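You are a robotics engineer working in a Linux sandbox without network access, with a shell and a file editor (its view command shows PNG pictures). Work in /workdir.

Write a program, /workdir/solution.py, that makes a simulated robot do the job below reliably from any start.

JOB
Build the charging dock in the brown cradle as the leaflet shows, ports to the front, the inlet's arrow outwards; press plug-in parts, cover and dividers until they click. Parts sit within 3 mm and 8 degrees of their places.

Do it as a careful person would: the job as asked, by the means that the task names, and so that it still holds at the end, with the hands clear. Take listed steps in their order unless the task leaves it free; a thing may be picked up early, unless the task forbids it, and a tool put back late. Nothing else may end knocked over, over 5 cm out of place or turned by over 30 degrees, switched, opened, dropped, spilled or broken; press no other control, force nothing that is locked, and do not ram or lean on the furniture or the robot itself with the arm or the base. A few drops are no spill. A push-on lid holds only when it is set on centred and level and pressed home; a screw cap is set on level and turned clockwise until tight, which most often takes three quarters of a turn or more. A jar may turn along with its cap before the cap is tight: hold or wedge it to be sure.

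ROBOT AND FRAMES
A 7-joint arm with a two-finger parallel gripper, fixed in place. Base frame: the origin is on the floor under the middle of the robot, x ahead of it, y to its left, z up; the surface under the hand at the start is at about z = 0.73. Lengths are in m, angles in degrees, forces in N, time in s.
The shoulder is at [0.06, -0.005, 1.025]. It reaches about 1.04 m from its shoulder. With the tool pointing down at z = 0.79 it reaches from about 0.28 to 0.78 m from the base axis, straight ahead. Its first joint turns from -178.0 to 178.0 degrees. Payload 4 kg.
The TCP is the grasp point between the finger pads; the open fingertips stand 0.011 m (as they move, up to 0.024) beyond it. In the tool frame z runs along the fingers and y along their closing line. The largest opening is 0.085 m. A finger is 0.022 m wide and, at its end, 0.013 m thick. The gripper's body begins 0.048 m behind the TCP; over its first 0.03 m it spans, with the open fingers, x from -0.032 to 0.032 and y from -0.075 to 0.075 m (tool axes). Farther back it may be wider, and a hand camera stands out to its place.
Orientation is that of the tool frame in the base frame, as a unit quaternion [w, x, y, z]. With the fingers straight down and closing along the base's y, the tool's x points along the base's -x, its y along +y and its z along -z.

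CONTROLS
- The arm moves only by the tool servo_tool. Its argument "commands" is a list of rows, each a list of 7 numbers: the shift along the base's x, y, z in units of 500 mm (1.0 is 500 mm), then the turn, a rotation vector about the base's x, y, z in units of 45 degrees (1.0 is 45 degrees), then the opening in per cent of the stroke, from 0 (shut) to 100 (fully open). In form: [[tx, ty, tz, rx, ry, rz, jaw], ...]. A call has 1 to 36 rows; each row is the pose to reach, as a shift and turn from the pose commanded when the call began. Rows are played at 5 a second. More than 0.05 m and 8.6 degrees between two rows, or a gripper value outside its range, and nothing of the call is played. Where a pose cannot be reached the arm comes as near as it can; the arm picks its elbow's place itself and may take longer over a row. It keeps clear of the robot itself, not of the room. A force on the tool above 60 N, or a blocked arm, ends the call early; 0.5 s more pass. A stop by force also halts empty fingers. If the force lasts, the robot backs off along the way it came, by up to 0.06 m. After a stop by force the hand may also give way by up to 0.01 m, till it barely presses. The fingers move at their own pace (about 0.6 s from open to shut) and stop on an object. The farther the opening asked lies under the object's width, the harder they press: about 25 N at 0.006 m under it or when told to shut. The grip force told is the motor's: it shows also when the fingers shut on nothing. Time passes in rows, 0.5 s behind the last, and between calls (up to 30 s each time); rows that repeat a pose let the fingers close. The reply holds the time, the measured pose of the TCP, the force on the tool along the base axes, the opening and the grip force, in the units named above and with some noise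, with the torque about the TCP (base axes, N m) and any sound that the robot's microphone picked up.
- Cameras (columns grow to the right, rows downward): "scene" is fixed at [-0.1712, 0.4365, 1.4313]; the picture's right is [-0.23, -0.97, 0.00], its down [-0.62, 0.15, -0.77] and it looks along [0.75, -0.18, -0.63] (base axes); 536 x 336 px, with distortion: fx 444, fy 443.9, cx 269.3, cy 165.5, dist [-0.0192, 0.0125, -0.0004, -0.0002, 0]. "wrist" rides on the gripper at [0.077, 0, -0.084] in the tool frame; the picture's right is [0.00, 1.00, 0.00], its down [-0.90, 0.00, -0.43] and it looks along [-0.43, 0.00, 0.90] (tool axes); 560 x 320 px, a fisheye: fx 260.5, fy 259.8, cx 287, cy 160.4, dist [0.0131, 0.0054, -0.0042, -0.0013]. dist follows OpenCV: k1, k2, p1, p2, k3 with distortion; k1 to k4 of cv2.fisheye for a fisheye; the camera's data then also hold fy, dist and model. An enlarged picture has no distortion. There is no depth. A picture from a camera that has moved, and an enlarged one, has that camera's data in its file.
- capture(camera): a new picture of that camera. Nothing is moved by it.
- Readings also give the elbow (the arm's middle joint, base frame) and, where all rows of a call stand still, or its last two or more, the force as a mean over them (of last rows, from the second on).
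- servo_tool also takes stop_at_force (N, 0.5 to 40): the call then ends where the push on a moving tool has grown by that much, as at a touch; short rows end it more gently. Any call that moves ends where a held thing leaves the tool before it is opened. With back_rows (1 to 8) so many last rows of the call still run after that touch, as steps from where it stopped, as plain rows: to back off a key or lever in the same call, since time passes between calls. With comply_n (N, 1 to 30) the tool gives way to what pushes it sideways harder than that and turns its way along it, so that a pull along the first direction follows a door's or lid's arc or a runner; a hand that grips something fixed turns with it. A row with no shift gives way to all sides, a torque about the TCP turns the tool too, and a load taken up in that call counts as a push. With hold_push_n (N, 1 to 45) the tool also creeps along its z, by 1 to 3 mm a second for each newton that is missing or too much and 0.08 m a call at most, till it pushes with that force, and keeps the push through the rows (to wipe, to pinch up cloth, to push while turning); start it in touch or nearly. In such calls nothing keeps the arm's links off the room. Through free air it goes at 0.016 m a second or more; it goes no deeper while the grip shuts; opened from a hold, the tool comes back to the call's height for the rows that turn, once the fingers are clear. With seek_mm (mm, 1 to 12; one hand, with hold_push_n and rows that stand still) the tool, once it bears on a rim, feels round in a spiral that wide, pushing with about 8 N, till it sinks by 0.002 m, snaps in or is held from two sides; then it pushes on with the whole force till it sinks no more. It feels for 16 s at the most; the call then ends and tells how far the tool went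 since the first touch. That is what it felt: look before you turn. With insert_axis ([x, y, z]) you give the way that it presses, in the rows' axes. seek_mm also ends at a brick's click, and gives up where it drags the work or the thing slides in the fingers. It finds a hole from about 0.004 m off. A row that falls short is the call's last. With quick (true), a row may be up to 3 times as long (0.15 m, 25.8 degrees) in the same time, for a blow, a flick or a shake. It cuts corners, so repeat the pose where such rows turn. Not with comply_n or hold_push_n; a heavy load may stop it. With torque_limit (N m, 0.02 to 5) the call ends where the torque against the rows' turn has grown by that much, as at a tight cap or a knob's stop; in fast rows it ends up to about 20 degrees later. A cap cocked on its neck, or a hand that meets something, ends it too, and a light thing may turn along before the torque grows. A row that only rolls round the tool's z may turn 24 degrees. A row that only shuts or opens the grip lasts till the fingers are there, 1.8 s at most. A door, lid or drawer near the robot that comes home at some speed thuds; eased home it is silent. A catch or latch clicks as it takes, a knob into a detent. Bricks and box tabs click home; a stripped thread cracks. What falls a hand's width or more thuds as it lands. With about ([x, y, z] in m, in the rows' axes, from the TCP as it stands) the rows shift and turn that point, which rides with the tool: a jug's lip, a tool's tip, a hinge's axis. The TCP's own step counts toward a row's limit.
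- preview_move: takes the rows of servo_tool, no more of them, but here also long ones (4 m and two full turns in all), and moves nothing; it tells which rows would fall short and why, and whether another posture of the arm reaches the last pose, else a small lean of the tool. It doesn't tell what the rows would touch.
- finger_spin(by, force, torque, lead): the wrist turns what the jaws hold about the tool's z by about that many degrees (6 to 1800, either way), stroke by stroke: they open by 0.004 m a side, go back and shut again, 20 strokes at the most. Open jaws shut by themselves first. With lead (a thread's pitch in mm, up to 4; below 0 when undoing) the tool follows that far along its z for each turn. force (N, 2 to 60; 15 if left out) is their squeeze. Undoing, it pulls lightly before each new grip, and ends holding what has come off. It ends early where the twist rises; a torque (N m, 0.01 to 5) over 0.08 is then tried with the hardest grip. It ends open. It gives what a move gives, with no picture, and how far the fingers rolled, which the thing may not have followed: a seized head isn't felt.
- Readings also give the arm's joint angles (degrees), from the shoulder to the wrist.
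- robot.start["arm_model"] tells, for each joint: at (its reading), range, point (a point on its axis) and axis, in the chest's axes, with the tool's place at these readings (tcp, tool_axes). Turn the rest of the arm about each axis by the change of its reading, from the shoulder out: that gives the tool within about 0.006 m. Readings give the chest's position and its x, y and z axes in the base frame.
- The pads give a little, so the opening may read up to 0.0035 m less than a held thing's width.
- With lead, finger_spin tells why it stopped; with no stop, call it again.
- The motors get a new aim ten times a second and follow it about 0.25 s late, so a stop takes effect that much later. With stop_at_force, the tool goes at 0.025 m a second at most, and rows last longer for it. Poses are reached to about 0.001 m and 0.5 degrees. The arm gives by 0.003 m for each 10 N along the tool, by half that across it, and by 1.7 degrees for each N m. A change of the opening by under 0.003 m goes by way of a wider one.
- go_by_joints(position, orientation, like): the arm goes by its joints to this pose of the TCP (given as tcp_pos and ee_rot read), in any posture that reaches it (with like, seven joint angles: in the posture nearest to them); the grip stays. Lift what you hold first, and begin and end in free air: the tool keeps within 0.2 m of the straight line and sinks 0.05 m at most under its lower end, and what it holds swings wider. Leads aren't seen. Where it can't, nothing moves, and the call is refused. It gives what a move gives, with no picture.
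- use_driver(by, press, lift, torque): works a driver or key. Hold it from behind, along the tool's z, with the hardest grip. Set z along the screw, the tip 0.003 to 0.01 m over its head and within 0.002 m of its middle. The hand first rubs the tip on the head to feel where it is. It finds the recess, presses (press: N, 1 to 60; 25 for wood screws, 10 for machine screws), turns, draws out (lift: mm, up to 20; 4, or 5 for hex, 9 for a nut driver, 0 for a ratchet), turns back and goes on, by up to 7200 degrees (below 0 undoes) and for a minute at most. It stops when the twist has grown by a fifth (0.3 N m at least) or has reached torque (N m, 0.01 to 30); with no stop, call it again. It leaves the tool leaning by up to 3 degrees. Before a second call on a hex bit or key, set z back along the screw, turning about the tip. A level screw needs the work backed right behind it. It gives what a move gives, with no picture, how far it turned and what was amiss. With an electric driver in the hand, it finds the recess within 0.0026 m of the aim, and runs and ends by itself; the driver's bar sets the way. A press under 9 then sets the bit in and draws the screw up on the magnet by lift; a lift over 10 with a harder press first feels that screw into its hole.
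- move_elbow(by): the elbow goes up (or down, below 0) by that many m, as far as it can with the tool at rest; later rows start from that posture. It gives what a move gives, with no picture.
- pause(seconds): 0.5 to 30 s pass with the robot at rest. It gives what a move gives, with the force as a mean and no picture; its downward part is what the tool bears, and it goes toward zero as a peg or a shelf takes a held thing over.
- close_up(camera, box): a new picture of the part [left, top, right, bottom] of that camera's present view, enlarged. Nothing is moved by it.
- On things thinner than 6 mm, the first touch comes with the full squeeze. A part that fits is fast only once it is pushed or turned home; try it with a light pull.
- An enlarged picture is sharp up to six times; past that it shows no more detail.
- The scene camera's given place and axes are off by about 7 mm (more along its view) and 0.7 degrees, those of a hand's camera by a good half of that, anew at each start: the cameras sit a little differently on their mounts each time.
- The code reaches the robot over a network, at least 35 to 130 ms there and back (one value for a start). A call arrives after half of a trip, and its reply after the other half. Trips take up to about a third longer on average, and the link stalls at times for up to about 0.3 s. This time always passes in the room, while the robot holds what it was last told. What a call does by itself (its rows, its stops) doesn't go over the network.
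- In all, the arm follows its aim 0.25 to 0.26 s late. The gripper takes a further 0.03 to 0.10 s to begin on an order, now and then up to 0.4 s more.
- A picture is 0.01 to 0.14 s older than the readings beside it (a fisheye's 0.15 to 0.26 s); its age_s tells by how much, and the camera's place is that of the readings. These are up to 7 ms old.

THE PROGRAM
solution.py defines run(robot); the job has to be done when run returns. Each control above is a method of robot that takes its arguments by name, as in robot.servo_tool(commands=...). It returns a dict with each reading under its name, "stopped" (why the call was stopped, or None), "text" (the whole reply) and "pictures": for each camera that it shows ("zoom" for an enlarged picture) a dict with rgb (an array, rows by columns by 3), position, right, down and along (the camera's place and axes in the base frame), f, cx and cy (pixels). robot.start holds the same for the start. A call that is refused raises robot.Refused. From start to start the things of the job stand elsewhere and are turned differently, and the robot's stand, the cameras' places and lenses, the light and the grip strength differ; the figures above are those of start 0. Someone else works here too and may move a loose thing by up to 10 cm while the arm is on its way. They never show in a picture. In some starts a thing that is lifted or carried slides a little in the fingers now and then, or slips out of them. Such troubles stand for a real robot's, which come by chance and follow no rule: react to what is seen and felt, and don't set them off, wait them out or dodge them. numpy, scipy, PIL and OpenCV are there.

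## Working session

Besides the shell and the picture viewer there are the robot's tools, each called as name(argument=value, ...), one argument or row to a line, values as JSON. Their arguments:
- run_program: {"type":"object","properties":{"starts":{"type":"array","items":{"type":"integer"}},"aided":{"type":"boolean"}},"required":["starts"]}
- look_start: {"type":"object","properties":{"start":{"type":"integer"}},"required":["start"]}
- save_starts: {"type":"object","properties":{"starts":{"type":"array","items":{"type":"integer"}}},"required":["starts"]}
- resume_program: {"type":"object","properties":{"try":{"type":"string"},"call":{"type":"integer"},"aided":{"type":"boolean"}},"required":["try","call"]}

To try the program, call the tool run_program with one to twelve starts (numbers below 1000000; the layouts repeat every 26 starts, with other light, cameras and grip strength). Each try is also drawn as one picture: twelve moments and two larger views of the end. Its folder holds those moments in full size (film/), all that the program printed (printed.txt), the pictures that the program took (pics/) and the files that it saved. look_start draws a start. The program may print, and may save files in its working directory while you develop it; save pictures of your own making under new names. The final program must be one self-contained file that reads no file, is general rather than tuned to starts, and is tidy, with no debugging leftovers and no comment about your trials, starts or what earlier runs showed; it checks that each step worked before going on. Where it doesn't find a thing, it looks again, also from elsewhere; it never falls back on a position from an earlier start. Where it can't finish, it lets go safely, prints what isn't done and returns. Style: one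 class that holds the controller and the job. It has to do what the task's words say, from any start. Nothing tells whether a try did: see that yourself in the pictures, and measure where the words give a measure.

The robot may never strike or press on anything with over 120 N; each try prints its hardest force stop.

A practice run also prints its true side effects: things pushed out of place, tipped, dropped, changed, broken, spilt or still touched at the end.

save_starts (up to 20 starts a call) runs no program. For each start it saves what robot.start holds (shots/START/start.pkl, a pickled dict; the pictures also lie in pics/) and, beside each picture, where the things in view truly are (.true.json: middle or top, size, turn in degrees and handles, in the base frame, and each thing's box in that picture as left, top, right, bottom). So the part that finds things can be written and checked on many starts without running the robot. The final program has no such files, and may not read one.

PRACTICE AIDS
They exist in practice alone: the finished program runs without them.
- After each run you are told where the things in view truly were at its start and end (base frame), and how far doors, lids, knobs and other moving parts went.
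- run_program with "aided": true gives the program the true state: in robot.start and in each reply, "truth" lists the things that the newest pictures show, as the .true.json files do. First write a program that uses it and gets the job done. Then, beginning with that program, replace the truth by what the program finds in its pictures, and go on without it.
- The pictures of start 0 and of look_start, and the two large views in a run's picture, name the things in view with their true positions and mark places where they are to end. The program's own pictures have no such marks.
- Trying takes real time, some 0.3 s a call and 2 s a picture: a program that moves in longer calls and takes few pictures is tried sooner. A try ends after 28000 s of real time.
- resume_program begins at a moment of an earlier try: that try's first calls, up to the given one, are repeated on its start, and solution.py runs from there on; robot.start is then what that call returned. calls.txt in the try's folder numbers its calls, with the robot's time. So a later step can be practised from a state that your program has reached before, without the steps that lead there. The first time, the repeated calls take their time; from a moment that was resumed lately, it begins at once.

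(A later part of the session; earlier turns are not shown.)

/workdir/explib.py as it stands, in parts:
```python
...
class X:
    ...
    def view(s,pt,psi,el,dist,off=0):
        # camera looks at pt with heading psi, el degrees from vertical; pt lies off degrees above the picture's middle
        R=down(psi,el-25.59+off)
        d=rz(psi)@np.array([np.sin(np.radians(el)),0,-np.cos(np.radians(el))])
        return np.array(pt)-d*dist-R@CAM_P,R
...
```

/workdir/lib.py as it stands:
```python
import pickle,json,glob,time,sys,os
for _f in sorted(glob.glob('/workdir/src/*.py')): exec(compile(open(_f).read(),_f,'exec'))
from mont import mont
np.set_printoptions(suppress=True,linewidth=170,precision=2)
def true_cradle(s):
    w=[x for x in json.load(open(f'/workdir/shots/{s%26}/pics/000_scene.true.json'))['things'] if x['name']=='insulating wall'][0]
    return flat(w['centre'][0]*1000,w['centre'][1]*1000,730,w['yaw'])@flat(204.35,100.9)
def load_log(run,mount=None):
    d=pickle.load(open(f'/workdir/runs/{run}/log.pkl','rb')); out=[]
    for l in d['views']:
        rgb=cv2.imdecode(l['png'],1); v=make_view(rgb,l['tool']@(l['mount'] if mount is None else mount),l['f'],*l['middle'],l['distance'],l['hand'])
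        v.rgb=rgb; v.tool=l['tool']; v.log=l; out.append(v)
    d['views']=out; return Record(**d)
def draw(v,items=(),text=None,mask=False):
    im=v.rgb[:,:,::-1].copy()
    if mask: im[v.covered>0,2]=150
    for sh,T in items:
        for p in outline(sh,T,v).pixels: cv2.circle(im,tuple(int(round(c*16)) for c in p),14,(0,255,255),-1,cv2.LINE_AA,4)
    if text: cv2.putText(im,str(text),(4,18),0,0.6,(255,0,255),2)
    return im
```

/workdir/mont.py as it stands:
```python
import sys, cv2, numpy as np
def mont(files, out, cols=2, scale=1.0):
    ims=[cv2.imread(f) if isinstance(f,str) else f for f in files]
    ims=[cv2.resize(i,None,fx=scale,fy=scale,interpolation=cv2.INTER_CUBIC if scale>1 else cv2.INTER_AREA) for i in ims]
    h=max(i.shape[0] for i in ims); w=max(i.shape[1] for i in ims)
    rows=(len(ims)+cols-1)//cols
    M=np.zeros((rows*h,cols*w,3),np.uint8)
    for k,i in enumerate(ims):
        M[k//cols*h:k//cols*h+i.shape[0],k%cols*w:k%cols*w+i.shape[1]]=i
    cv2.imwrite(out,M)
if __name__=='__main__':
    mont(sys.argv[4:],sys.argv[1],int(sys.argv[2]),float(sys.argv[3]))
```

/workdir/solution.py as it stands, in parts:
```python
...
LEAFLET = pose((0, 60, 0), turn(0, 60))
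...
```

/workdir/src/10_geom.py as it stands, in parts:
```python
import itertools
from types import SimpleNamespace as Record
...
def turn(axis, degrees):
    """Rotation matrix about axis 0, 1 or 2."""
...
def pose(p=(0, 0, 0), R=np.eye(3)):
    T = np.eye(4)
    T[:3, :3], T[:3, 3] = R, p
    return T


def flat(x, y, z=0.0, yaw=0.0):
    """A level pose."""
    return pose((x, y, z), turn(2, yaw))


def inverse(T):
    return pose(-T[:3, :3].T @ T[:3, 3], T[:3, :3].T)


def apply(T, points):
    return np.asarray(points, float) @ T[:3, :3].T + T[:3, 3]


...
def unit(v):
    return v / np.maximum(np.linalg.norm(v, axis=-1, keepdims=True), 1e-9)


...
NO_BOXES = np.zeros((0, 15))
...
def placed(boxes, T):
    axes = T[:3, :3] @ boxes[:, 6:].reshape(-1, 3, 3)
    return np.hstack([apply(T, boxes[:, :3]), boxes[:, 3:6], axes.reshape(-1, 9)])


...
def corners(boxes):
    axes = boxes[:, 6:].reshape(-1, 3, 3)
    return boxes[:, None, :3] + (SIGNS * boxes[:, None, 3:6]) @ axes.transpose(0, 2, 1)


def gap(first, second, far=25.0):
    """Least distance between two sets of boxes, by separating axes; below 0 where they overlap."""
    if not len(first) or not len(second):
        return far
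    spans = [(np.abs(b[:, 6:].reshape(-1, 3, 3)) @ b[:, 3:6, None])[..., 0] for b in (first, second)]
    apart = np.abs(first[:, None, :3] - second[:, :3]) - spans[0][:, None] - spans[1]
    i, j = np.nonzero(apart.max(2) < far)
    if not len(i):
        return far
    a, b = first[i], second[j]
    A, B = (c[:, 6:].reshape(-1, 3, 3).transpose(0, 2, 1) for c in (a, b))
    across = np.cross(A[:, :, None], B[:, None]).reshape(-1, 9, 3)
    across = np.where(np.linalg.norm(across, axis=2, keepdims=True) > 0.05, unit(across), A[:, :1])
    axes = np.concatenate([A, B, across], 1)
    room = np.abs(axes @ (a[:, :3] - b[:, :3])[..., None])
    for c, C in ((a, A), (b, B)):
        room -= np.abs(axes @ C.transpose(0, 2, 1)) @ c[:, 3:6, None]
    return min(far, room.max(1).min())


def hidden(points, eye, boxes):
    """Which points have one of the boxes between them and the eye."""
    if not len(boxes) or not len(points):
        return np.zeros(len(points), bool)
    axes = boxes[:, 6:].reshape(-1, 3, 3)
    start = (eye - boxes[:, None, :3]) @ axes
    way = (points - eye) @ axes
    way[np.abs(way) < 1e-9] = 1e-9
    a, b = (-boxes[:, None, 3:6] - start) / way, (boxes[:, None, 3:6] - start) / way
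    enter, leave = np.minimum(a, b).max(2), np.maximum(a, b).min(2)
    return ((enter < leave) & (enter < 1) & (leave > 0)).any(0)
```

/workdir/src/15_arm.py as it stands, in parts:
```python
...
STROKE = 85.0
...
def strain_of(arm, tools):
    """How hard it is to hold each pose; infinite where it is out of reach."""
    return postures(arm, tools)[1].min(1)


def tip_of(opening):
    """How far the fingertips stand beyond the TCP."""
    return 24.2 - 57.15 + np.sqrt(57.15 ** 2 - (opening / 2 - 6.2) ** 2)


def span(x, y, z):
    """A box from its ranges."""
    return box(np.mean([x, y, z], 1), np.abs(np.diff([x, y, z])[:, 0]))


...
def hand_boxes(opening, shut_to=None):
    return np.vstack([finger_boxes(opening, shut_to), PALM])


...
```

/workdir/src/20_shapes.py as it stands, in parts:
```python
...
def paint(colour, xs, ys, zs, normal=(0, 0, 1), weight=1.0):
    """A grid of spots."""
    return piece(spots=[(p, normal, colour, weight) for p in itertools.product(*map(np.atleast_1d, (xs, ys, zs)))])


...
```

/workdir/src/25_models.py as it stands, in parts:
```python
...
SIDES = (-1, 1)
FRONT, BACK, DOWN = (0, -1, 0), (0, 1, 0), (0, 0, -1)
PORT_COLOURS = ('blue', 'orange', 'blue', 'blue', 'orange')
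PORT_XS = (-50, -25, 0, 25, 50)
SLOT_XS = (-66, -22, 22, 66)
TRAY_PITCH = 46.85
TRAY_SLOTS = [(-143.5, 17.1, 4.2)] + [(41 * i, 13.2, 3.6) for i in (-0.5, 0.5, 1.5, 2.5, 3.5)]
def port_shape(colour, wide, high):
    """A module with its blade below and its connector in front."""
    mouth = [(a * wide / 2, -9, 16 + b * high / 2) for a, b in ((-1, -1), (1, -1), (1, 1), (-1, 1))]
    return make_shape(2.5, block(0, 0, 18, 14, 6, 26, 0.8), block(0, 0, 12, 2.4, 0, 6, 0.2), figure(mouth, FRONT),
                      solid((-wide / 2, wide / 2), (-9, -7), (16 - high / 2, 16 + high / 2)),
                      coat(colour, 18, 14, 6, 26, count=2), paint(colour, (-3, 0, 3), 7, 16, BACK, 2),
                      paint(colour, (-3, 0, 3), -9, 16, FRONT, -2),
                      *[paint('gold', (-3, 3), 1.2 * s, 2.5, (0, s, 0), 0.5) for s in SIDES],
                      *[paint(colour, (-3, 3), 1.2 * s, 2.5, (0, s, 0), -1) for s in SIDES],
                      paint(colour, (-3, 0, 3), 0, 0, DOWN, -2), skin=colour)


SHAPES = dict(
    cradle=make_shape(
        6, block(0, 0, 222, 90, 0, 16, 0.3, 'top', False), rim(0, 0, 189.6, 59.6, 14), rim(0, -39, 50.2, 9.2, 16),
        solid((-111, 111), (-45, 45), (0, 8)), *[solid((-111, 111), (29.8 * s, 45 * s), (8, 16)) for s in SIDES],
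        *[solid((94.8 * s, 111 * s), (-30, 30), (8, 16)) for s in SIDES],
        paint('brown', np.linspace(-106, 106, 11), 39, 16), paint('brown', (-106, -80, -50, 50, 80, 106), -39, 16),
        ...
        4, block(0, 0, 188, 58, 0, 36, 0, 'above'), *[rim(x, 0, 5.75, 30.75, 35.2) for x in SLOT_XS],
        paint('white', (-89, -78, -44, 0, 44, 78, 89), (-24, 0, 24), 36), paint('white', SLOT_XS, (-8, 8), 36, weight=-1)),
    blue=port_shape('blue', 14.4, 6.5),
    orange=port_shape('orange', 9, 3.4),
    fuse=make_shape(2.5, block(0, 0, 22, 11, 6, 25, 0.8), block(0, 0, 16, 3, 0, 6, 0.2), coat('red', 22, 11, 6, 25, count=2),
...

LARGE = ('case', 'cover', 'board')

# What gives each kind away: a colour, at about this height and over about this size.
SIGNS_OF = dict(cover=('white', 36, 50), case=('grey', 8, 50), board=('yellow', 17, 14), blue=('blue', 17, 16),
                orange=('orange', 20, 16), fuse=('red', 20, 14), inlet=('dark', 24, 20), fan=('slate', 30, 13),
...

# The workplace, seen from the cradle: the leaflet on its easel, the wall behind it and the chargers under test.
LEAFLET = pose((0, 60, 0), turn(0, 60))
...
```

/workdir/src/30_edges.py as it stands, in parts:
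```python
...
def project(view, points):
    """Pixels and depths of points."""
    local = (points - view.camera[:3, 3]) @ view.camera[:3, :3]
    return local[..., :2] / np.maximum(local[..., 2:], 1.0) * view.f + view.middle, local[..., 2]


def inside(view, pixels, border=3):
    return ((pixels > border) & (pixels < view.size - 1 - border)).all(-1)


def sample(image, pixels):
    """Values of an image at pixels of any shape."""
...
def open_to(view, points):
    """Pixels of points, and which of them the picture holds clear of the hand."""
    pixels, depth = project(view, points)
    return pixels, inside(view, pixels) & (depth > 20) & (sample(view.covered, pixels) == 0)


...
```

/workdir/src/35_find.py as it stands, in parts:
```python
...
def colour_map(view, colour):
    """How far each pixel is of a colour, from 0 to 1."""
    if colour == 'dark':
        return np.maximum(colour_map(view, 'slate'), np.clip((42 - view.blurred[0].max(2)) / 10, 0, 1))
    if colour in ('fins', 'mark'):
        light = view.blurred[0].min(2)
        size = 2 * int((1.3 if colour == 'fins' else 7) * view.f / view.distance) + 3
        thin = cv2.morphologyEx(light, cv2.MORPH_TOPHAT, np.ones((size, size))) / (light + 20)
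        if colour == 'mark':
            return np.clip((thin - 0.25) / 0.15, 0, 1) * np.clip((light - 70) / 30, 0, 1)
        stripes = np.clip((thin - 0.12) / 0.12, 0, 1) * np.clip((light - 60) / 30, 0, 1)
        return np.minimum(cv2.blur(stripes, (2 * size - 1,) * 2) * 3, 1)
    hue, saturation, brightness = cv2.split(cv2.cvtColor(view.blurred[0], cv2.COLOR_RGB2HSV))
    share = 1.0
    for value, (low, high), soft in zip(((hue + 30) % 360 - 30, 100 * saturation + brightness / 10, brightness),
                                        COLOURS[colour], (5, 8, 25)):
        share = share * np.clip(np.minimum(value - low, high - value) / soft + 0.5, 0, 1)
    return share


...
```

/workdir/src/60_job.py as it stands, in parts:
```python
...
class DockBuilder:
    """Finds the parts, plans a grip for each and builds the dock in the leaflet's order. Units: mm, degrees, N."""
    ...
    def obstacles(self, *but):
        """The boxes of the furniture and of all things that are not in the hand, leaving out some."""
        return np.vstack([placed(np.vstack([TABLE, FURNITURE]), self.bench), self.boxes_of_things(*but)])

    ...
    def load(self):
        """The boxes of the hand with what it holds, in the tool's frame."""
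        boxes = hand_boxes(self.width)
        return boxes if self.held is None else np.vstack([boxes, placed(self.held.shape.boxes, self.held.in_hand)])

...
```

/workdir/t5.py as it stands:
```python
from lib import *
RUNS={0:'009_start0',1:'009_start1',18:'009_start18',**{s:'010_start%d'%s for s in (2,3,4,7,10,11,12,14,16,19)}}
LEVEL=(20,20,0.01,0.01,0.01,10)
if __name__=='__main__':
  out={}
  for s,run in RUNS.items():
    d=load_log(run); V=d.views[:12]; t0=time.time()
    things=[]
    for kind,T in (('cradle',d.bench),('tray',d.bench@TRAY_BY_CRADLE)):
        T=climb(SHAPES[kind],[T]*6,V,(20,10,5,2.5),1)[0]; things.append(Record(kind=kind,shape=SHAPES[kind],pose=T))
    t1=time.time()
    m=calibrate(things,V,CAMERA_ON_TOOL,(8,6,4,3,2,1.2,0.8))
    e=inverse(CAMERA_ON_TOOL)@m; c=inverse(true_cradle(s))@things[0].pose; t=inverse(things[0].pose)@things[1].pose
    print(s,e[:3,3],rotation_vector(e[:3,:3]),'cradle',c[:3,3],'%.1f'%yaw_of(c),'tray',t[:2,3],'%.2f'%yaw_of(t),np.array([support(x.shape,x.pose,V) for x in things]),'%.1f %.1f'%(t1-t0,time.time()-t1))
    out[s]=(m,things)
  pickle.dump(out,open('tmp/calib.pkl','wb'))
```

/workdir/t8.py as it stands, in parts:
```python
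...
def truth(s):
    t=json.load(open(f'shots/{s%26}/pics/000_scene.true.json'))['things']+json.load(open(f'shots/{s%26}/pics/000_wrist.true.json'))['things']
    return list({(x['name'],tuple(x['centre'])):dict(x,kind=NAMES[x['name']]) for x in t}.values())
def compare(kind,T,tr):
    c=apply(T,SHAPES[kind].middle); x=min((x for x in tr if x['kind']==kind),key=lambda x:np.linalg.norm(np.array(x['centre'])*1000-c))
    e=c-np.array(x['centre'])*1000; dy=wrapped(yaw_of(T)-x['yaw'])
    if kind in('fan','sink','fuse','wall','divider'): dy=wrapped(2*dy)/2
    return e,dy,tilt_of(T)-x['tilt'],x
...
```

View /workdir/tmp/a.png

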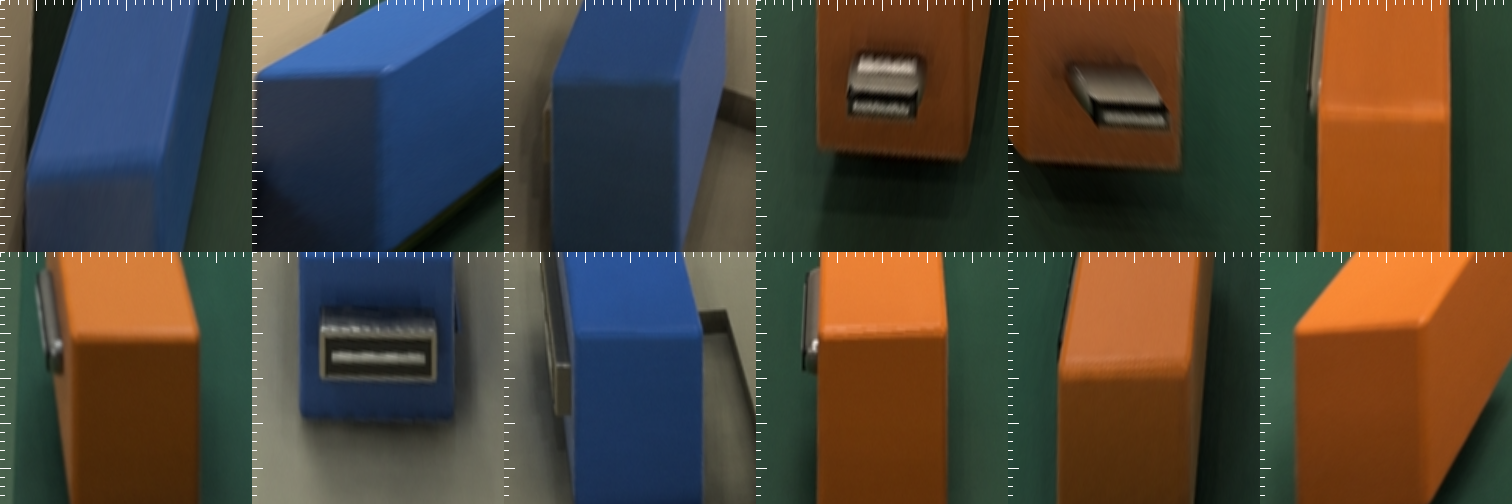

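```bash
cd /workdir && python3 - <<'E'
s=open('src/25_models.py').read()
s=s.replace("16 + b * high","18.4 + b * high").replace("(16 - high / 2, 16 + high / 2)","(18.4 - high / 2, 18.4 + high / 2)").replace("7, 16, BACK","7, 18.4, BACK").replace("-9, 16, FRONT","-9, 18.4, FRONT").replace("14.4, 6.5","13.2, 5.5").replace("'orange', 9, 3.4","'orange', 8.5, 3.2")
open('src/25_models.py','w').write(s)
E
cat > t12.py <<'E'
from t8 import *
cal=pickle.load(open('tmp/calib.pkl','rb'))
def face(v,T,o,u,w,su,sw,k=9):
    a,b=np.meshgrid(np.arange(-su,su,1/k),np.arange(sw,-sw,-1/k)); P=apply(T,np.array(o)+a[...,None]*u+b[...,None]*np.array(w))
    im=sample(v.rgb[:,:,::-1].copy(),project(v,P)[0]).copy()
    for i in range(-int(su),int(su)+1): cv2.line(im,(int((su+i)*k),0),(int((su+i)*k),3+4*(i%5==0)+5*(i%10==0)+10*(i==0)),(255,0,255))
    for i in range(-int(sw),int(sw)+1): cv2.line(im,(0,int((sw+i)*k)),(3+4*(i%5==0)+5*(i%10==0),int((sw+i)*k)),(255,0,255))
    return im
if __name__=='__main__':
  C={k:[] for k in range(4)}
  for s in RUNS:
    d=load_log(RUNS[s],cal[s][0]); th=pickle.load(open('tmp/things%d.pkl'%s,'rb')); T=[t for t in th if t.kind=='cover'][0].pose
    if abs(compare('cover',T,truth(s))[1])>90: T=T@flat(0,0,0,180)
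    for v in d.views[:12]:
        for k,(o,n,u) in enumerate([((0,-29,20),(0,-1,0),(1,0,0)),((0,29,20),(0,1,0),(-1,0,0)),((94,0,20),(1,0,0),(0,1,0)),((-94,0,20),(-1,0,0),(0,-1,0))]):
            e=apply(inverse(T),v.camera[:3,3])-o
            if open_to(v,apply(T,np.array(o)+np.outer((-1,1),u)*(70 if k<2 else 25)))[1].all(): C[k].append((unit(e)@n,s,face(v,T,o,np.array(u),(0,0,1),100,22,4)))
  ims=[]
  for k in C:
    C[k].sort(key=lambda c:-c[0]); print([(round(c[0],2),c[1]) for c in C[k]][:14]); ims+=[c[2] for c in C[k][:4 if k==0 else 2]]
  mont(ims,'tmp/a.png',2,1)
E
python3 t12.py
```

```text
[(np.float64(0.46), 11), (np.float64(0.23), 3), (np.float64(0.22), 0), (np.float64(0.21), 3), (np.float64(0.18), 18), (np.float64(0.16), 12), (np.float64(0.07), 14), (np.float64(0.06), 2), (np.float64(0.02), 2), (np.float64(0.02), 1), (np.float64(-0.02), 7), (np.float64(-0.03), 4), (np.float64(-0.06), 4), (np.float64(-0.07), 16)]
[(np.float64(0.75), 1), (np.float64(0.63), 1), (np.float64(0.59), 19), (np.float64(0.55), 16), (np.float64(0.46), 14), (np.float64(0.4), 14), (np.float64(0.38), 11), (np.float64(0.34), 18), (np.float64(0.22), 11), (np.float64(0.2), 7), (np.float64(0.17), 10), (np.float64(0.12), 12), (np.float64(0.05), 7), (np.float64(0.04), 2)]
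[(np.float64(0.83), 4), (np.float64(0.8), 19), (np.float64(0.78), 0), (np.float64(0.39), 0), (np.float64(0.32), 3), (np.float64(0.24), 16), (np.float64(0.22), 4), (np.float64(0.22), 18), (np.float64(-0.18), 7), (np.float64(-0.21), 2), (np.float64(-0.23), 10), (np.float64(-0.25), 0), (np.float64(-0.27), 18), (np.float64(-0.29), 11)]
[(np.float64(0.79), 10), (np.float64(0.75), 14), (np.float64(0.73), 7), (np.float64(0.67), 12), (np.float64(0.63), 12), (np.float64(0.56), 10), (np.float64(0.56), 7), (np.float64(0.52), 11), (np.float64(0.36), 11), (np.float64(0.26), 11), (np.float64(0.2), 7), (np.float64(0.18), 10), (np.float64(0.17), 2), (np.float64(0.11), 12)]
```

View /workdir/tmp/a.png

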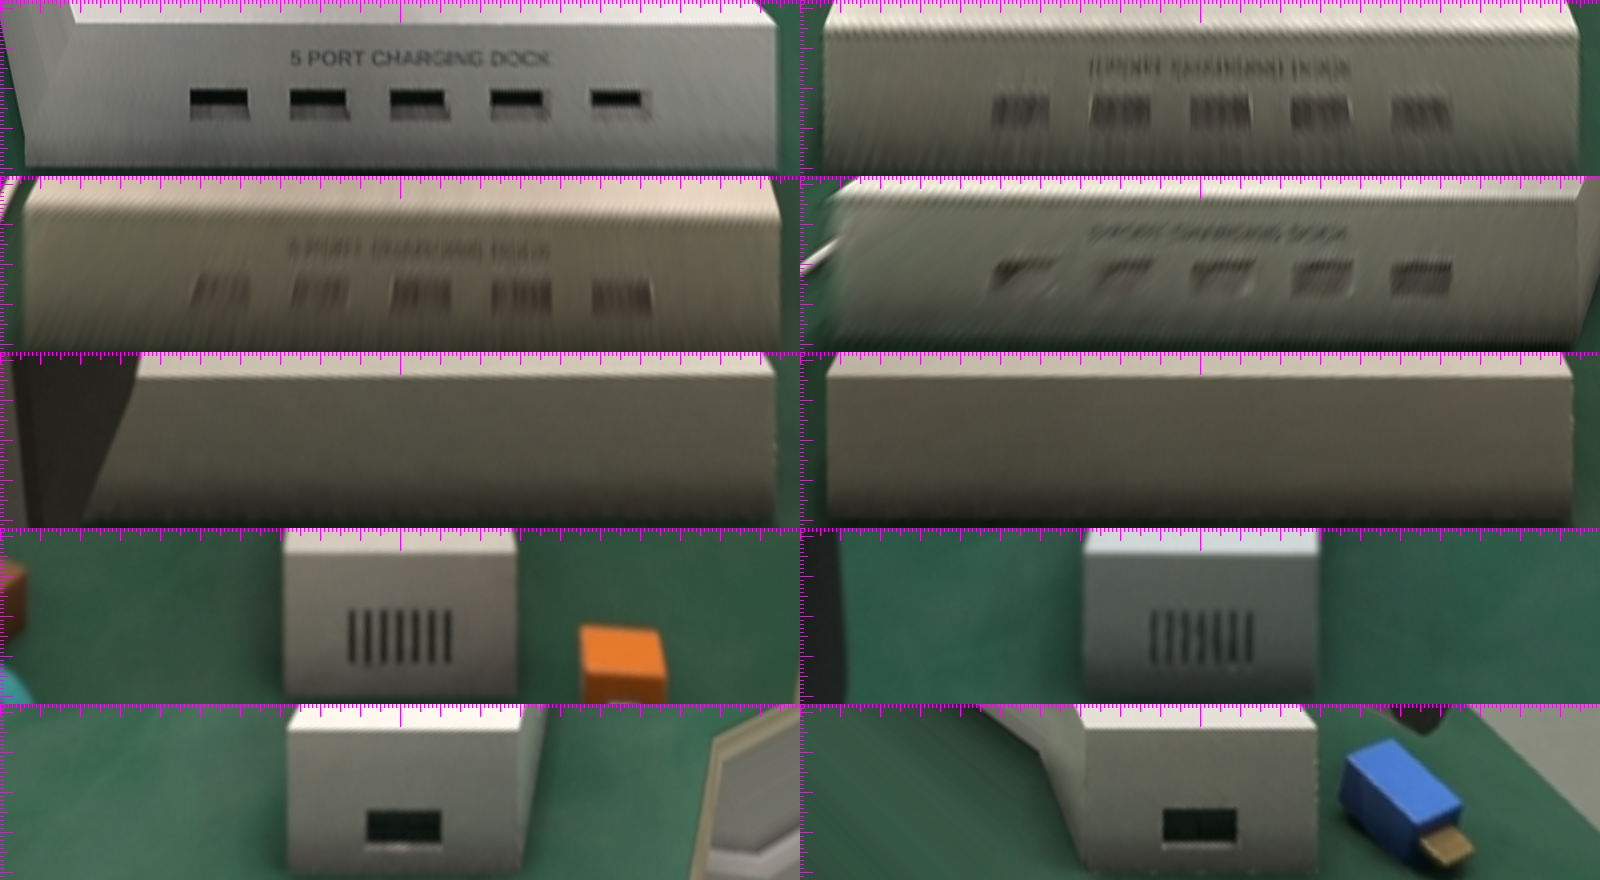

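```bash
cd /workdir && python3 - <<'E'
s=open('src/25_models.py').read()
s=s.replace("""paint('white', SLOT_XS, (-8, 8), 36, weight=-1)),""","""paint('white', SLOT_XS, (-8, 8), 36, weight=-1),
        paint('recess', np.add(PORT_XS, 5), -29, 17.5, FRONT, 3), paint('recess', np.subtract(PORT_XS, 5), 29, 17.5, BACK, -3)),""")
s=s.replace("LARGE = ('case', 'cover', 'board')","LARGE = ('tray', 'case', 'cover', 'board')")
s=s.replace("SIGNS_OF = dict(cover=","SIGNS_OF = dict(tray=('beige', 14, 80), cover=")
s=s.replace("# The workplace, seen","""

def seat(kind, host, x, y, z, depth, clicks=False):
    \"\"\"A place for a part in its host's frame; the part slides in over this depth.\"\"\"
    return Record(kind=kind, host=host, pose=flat(x, y, z), depth=depth, clicks=clicks)


STEPS = [seat('case', 'cradle', 0, 0, 8, 8), seat('board', 'case', 5, 0, 3, 14.5),
         seat('fan', 'case', 83.2, 0, 3, 14.5, True), seat('wall', 'case', -65.5, 0, 3, 14.5, True),
         seat('inlet', 'case', -79.5, 0, 3, 14.5, True),
         *[seat('sink', 'board', x, 12.5, 1.6, 12, True) for x in (-26, 26)], seat('fuse', 'board', -50.8, 12.6, 3.3, 6, True),
         *[seat(colour, 'board', x, -15.5, 3, 6, True) for colour, x in zip(PORT_COLOURS, PORT_XS)],
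         seat('cover', 'case', 0, 0, 11, 26, True), *[seat('divider', 'cover', x, 0, 30, 6, True) for x in SLOT_XS]]
STANDS = [seat('wall', 'tray', -2 * TRAY_PITCH, 24, 5, 9), *[seat('divider', 'tray', i * TRAY_PITCH, 24, 8, 6) for i in range(4)],
          seat('fuse', 'tray', TRAY_SLOTS[0][0], -33, 8, 6),
          *[seat(colour, 'tray', x, -33, 8, 6) for colour in ('blue', 'orange') for x, _, _ in TRAY_SLOTS]]
EITHER_WAY = ('fan', 'wall', 'sink', 'fuse', 'divider')
BLADED = ('blue', 'orange', 'fuse')

# The workplace, seen""")
open('src/25_models.py','w').write(s)

s=open('src/35_find.py').read()
s=s.replace("""    if colour in ('fins', 'mark'):""","""    if colour == 'recess':
        light, size = view.blurred[0].mean(2), 2 * int(6 * view.f / view.distance) + 3
        dip = cv2.morphologyEx(light, cv2.MORPH_BLACKHAT, np.ones((size, size)))
        return np.clip((dip / (light + dip + 10) - 0.1) / 0.15, 0, 1)
    if colour in ('fins', 'mark'):""")
open('src/35_find.py','w').write(s)

s=open('src/10_geom.py').read()
a=s.index("def gap("); b=s.index("def hidden")
s=s[:a]+'''def gaps(first, second, far=25.0):
    """For each of the first boxes, its distance from the second ones by separating axes; below 0 where they overlap."""
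    least = np.full(len(first), float(far))
    spans = [(np.abs(b[:, 6:].reshape(-1, 3, 3)) @ b[:, 3:6, None])[..., 0] for b in (first, second)]
    for other, reach in zip(second, spans[1]):
        near = np.nonzero((np.abs(first[:, :3] - other[:3]) - spans[0] - reach).max(1) < least)[0]
        if len(near):
            A, B = first[near, 6:].reshape(-1, 3, 3).transpose(0, 2, 1), other[6:].reshape(3, 3).T
            across = np.cross(A[:, :, None], B).reshape(-1, 9, 3)
            across = np.where(np.linalg.norm(across, axis=2, keepdims=True) > 0.05, unit(across), A[:, :1])
            axes = np.concatenate([A, np.broadcast_to(B, A.shape), across], 1)
            room = (np.abs(axes @ (first[near, :3] - other[:3])[..., None])
                    - np.abs(axes @ A.transpose(0, 2, 1)) @ first[near, 3:6, None] - np.abs(axes @ B.T) @ other[3:6, None])
            least[near] = np.minimum(least[near], room.max((1, 2)))
    return least


def gap(first, second, far=25.0):
    """The least distance between two sets of boxes."""
    return gaps(*sorted((first, second), key=len, reverse=True), far).min(initial=far)


'''+s[b:]
s=s.replace('''    axes = T[:3, :3] @ boxes[:, 6:].reshape(-1, 3, 3)
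    return np.hstack([apply(T, boxes[:, :3]), boxes[:, 3:6], axes.reshape(-1, 9)])
''','''    """Boxes moved by a pose; or each of several sets of boxes moved by its own pose."""
    R = T[..., None, :3, :3]
    middles, axes = (R @ boxes[..., :3, None])[..., 0] + T[..., None, :3, 3], R @ boxes[..., 6:].reshape(*boxes.shape[:-1], 3, 3)
    return np.concatenate([middles, boxes[..., 3:6], axes.reshape(*boxes.shape[:-1], 9)], -1)
''')
open('src/10_geom.py','w').write(s)
open('src/40_grips.py','w').write('''

# ---------------------------------------------------------------- grips

PAD = np.array([(x, 0, z) for x in np.arange(-10, 11, 2) for z in np.arange(-23.25, 0, 1.5)])
PAD_CELL = 3.0
MARGINS = (6.0, 3.0, 1.7)

# The boxes by which the large parts are held, with the middle of their weight.
HANDLES = dict(case=(np.vstack([span((-25, 25), (-26.7, 26.7), (11, 17.5)), span((-25, 25), (-29, 29), (0, 11))]), (0, 0, 7)),
               cover=(span((-25, 25), (-29, 29), (0, 36)), (0, 0, 24)),
               board=(np.vstack([span((-11.85, 11.85), (4, 18), (1.6, 16.3)), span((-8, 8), (0.75, 21.25), (1.6, 16.8))]), (0, 4, 5)))


@functools.cache
def grips_of(kind):
    """The ways to pinch a kind of part: the tool's poses in its frame, the widths and how weak each pinch is."""
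    shape = SHAPES[kind]
    handle, weight_at = HANDLES.get(kind, (shape.boxes, shape.boxes[0, :3]))
    hull, rows = corners(handle).reshape(-1, 3), []
    axes = dict(case=(1,), cover=(1,), board=(0, 1)).get(kind, range(3))
    for axis, pitch in itertools.product(axes, range(0, 360, 15)):
        R = np.roll(np.eye(3), axis - 1, 0) @ turn(1, pitch)
        if kind in LARGE and R[2, 2] > -0.7:
            continue
        low, high = (hull @ R[:, 2]).min(), (hull @ R[:, 2]).max()
        depths = np.arange(low + 4.5, min(high + 2, low + 32), 1.5)
        sideways = weight_at @ R[:, 0] + np.array([0, -2.5, 2.5, -5.5, 5.5, -9, 9])
        tips = np.array([(x, 0, z) for x in sideways for z in depths]) @ R.T
        over = (np.delete(np.abs((tips[:, None] + PAD @ R.T)[:, :, None] - handle[:, :3]) - handle[:, 3:6], axis, 3) < 0).all(3)
        faces = [np.where(over, s * handle[:, axis] + handle[:, 3 + axis], -99).max(2) for s in SIDES]
        outer = [face.max(1) for face in faces]
        touch = (faces[0] > outer[0][:, None] - 0.3) & (faces[1] > outer[1][:, None] - 0.3) & over.any(2)
        for tip, patch, left, right in zip(tips, touch, *outer):
            if patch.sum() * PAD_CELL >= 15:
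                tip[axis], middle = (right - left) / 2, PAD[patch].mean(0)
                lever = np.linalg.norm(np.delete(tip + R @ middle - weight_at, axis) * (1, 1))
                weakness = 70 / (patch.sum() * PAD_CELL) + 0.05 * abs(middle[0]) + lever * (0.1 if kind in LARGE else 0.02)
                T = pose(tip - tip_of(left + right) * R[:, 2], R)
                rows += [(U, left + right, weakness) for U in (T, T @ flat(0, 0, 0, 180))]
    tools, widths, weakness = map(np.array, zip(*rows))
    own = shape.boxes[gaps(shape.boxes, handle) > -3] if kind == 'board' else NO_BOXES
    return Record(tools=tools, widths=widths, weakness=weakness, own=own)


@functools.cache
def hand_round(width, margin):
    return hand_boxes(min(width + 2 * margin, STROKE), width)


def room_for(tools, widths, margin, around):
    """The clearance of the hand at each of many poses, with its fingers a margin away from widths."""
    hands = np.array([hand_round(width, margin) for width in widths.round(1)])
    return gaps(placed(hands, tools).reshape(-1, 15), around, 7).reshape(len(tools), -1).min(1)


def grip_costs(arm, kind, T, around, margins=MARGINS, among=None):
    """For each grip, how awkward it is on a part at a pose (infinite where it cannot be), and the fingers' best margin."""
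    grips = grips_of(kind)
    tools = T @ grips.tools
    costs, best = np.full(len(tools), np.inf), np.zeros(len(tools))
    index = np.nonzero((tools[:, 2, 2] < -0.25) & (True if among is None else among))[0]
    if len(index):
        strain = np.maximum(strain_of(arm, tools[index]), strain_of(arm, tools[index] + pose((0, 0, 45)) - np.eye(4)))
        index, strain = index[np.isfinite(strain)], strain[np.isfinite(strain)]
    for margin in margins if len(index) else ():
        room = np.minimum(room_for(tools[index], grips.widths[index], margin, np.vstack([around, placed(grips.own, T)])), margin)
        cost = np.where(room > 0.3, 3 / (np.abs(room) + 0.3) + strain + 3 * (1 + tools[index, 2, 2]), np.inf)
        best[index] = np.where(cost < costs[index], margin, best[index])
        costs[index] = np.minimum(cost, costs[index])
    return costs, best
''')
s=open('src/10_geom.py').read()
s=s.replace("import itertools","import functools\nimport itertools")
open('src/10_geom.py','w').write(s)
E
cat > t13.py <<'E'
from lib import *
for k in SHAPES:
    if k in('cradle','tray'): continue
    t=time.time(); g=grips_of(k); print(k,len(g.tools),np.unique(g.widths.round(1)),g.weakness.min().round(2),len(g.own),'%.1fs'%(time.time()-t))
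st=pickle.load(open('shots/0/start.pkl','rb'))
b=DockBuilder(Record(start=st)); b.things=pickle.load(open('tmp/things0.pkl','rb')); b.bench=b.things[0].pose
for th in b.things[2:]:
    t=time.time(); c,m=grip_costs(b.arm,th.kind,th.pose,b.obstacles(th)); g=grips_of(th.kind); i=np.argmin(c+g.weakness)
    print(th.kind,np.isfinite(c).sum(),'%.2f %.2f'%(c[i],g.weakness[i]),m[i],g.widths[i],apply(g.tools[i],(0,0,tip_of(g.widths[i]))),g.tools[i][:3,2],'%.1fs'%(time.time()-t))
E
python3 t13.py
```

```text
case 1454 [53.4 58. ] 0.35 0 0.2s
board 2440 [14.  16.  20.5 23.7] 0.72 10 0.3s
cover 1730 [58.] 0.13 0 0.1s
blue 13122 [ 2.4 12.  14.  16.  18.  20.  26. ] 0.25 0 1.4s
orange 12814 [ 2.4 12.  14.  16.  18.  20.  26. ] 0.25 0 1.2s
fuse 13500 [ 3. 11. 16. 19. 22. 25.] 0.17 0 1.3s
sink 15168 [14. 18. 26.] 0.17 0 1.0s
inlet 17544 [18.6 24.  25.6] 0.13 0 1.2s
fan 16506 [10. 30.] 0.13 0 1.1s
wall 14750 [ 3.  33.5 46. ] 0.14 0 0.9s
divider 14954 [ 5.  30.  46.  47.5 53.5] 0.2 0 1.4s
wall 1960 0.48 0.33 6.0 3.0 [ 0.  -0.  15.5] [ 0. -0. -1.] 1.9s
divider 2984 0.48 0.22 6.0 5.0 [ 0. -0. 22.] [ 0. -0. -1.] 2.0s
divider 2629 0.48 0.28 6.0 5.0 [ 0. -0. 25.] [ 0. -0. -1.] 2.1s
divider 2860 0.48 0.25 6.0 5.0 [ 0.  -0.  23.5] [ 0. -0. -1.] 2.4s
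divider 3156 0.48 0.25 6.0 5.0 [ 0.  -0.  23.5] [ 0. -0. -1.] 2.1s
cover 1248 0.48 0.13 6.0 58.0 [ 0.  0. 12.] [ 0.  0. -1.] 0.6s
case 824 0.56 0.68 6.0 58.0 [0.  0.  5.5] [ 0.  0. -1.] 0.6s
board 82 2.56 1.60 1.7 20.5 [ 0.44 11.   10.76] [-0.5   0.   -0.87] 0.5s
blue 471 0.65 0.42 6.0 18.0 [ 0.   -2.56 15.31] [ 0.   -0.97 -0.26] 1.4s
blue 336 0.95 1.04 6.0 18.0 [ 0.    1.03 19.84] [ 0.   -0.26 -0.97] 2.3s
blue 736 0.56 0.48 6.0 18.0 [ 0. -2. 16.] [ 0. -1.  0.] 1.6s
orange 1388 0.48 0.26 6.0 18.0 [ 0.  -0.   6.5] [ 0. -0. -1.] 1.4s
orange 2610 0.50 0.26 6.0 18.0 [ 0.  -0.   6.5] [ 0. -0. -1.] 1.9s
fuse 0 inf 0.93 0.0 22.0 [ 0.  -1.  15.5] [0. 1. 0.] 0.8s
inlet 2250 0.48 0.22 6.0 18.6 [ 0.  -0.   6.1] [ 0. -0. -1.] 2.4s
fan 1268 0.48 0.36 6.0 10.0 [ 0.  0. 15.] [ 0. -0. -1.] 2.6s
sink 1870 0.48 0.30 6.0 14.0 [0. 0. 8.] [ 0.  0. -1.] 2.6s
sink 1508 0.49 0.24 6.0 14.0 [0. 0. 5.] [ 0.  0. -1.] 2.6s
```

```bash
cd /workdir && cat >> t13.py <<'E'
th=[t for t in b.things if t.kind=='fuse'][0]; print(inverse(b.bench)@th.pose); g=grips_of('fuse'); tools=th.pose@g.tools; ix=np.nonzero(tools[:,2,2]<-.25)[0]; s=strain_of(b.arm,tools[ix]); print(np.isfinite(s).sum())
ix=ix[np.isfinite(s)]
for o in b.obstacles(th): 
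    r=room_for(tools[ix],g.widths[ix],3,o[None])
    if r.min()<0: print(apply(inverse(b.bench),o[:3]),o[3:6],r.max())
E
python3 t13.py | tail -12
```

```text
[100.  47. -20.] [800. 283.  20.] 7.0
[ -0.   243.64  70.07] [212.  152.5 126. ] -0.9580251723613884
[-110.65 -125.12    7.  ] [172.5  55.    7. ] 7.0
[-204.59 -101.25   21.78] [ 1.5  23.   16.75] 7.0
[-239.04   -1.68    1.11] [94.  29.   1.5] 7.0
[-238.89  -27.98    5.07] [94.   2.7  5.5] 7.0
[-239.2    24.62    5.14] [94.   2.7  5.5] 7.0
[-238.9   -26.84   13.82] [91.6   1.55  3.25] 7.0
[-239.2    23.46   13.89] [91.6   1.55  3.25] 7.0
[-307.55   -2.09    8.31] [ 1.2  24.    8.75] 7.0
[-301.15   -2.05    8.32] [ 1.6  24.    8.75] 7.0
[-318.65   16.09    8.33] [10.5   5.75  8.75] 7.0
```

```bash
cd /workdir && cat > t14.py <<'E'
from t8 import *
cal=pickle.load(open('tmp/calib.pkl','rb')); ims=[]
for s in (0,7,18,12):
    d=load_log(RUNS[s],cal[s][0]); B=cal[s][1][0].pose
    for x in (-210,210):
        P=apply(B@LEAFLET,(x,40,0)); V=sorted([v for v in d.views[:12] if inside(v,project(v,P[None])[0],60)[0]],key=lambda v:-np.sign(x)*apply(inverse(B),v.camera[:3,3])[0])
        for v in V[:1]:
            im=draw(v,text=s)
            for a,b in (((x,0,0),(x,297,0)),((x,0,0),(x*.5,0,0))):
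                p=project(v,apply(B@LEAFLET,np.linspace(a,b,30)))[0]
                for q in p: cv2.circle(im,tuple(q.astype(int).tolist()),2,(0,0,255),-1)
            for q in project(v,apply(B,np.linspace((x,60,0),(x,300,0),25)))[0]: cv2.circle(im,tuple(q.astype(int).tolist()),2,(255,0,0),-1)
            ims.append(im)
mont(ims,'tmp/a.png',4,0.75)
E
python3 t14.py
```

```text
(no output)
```

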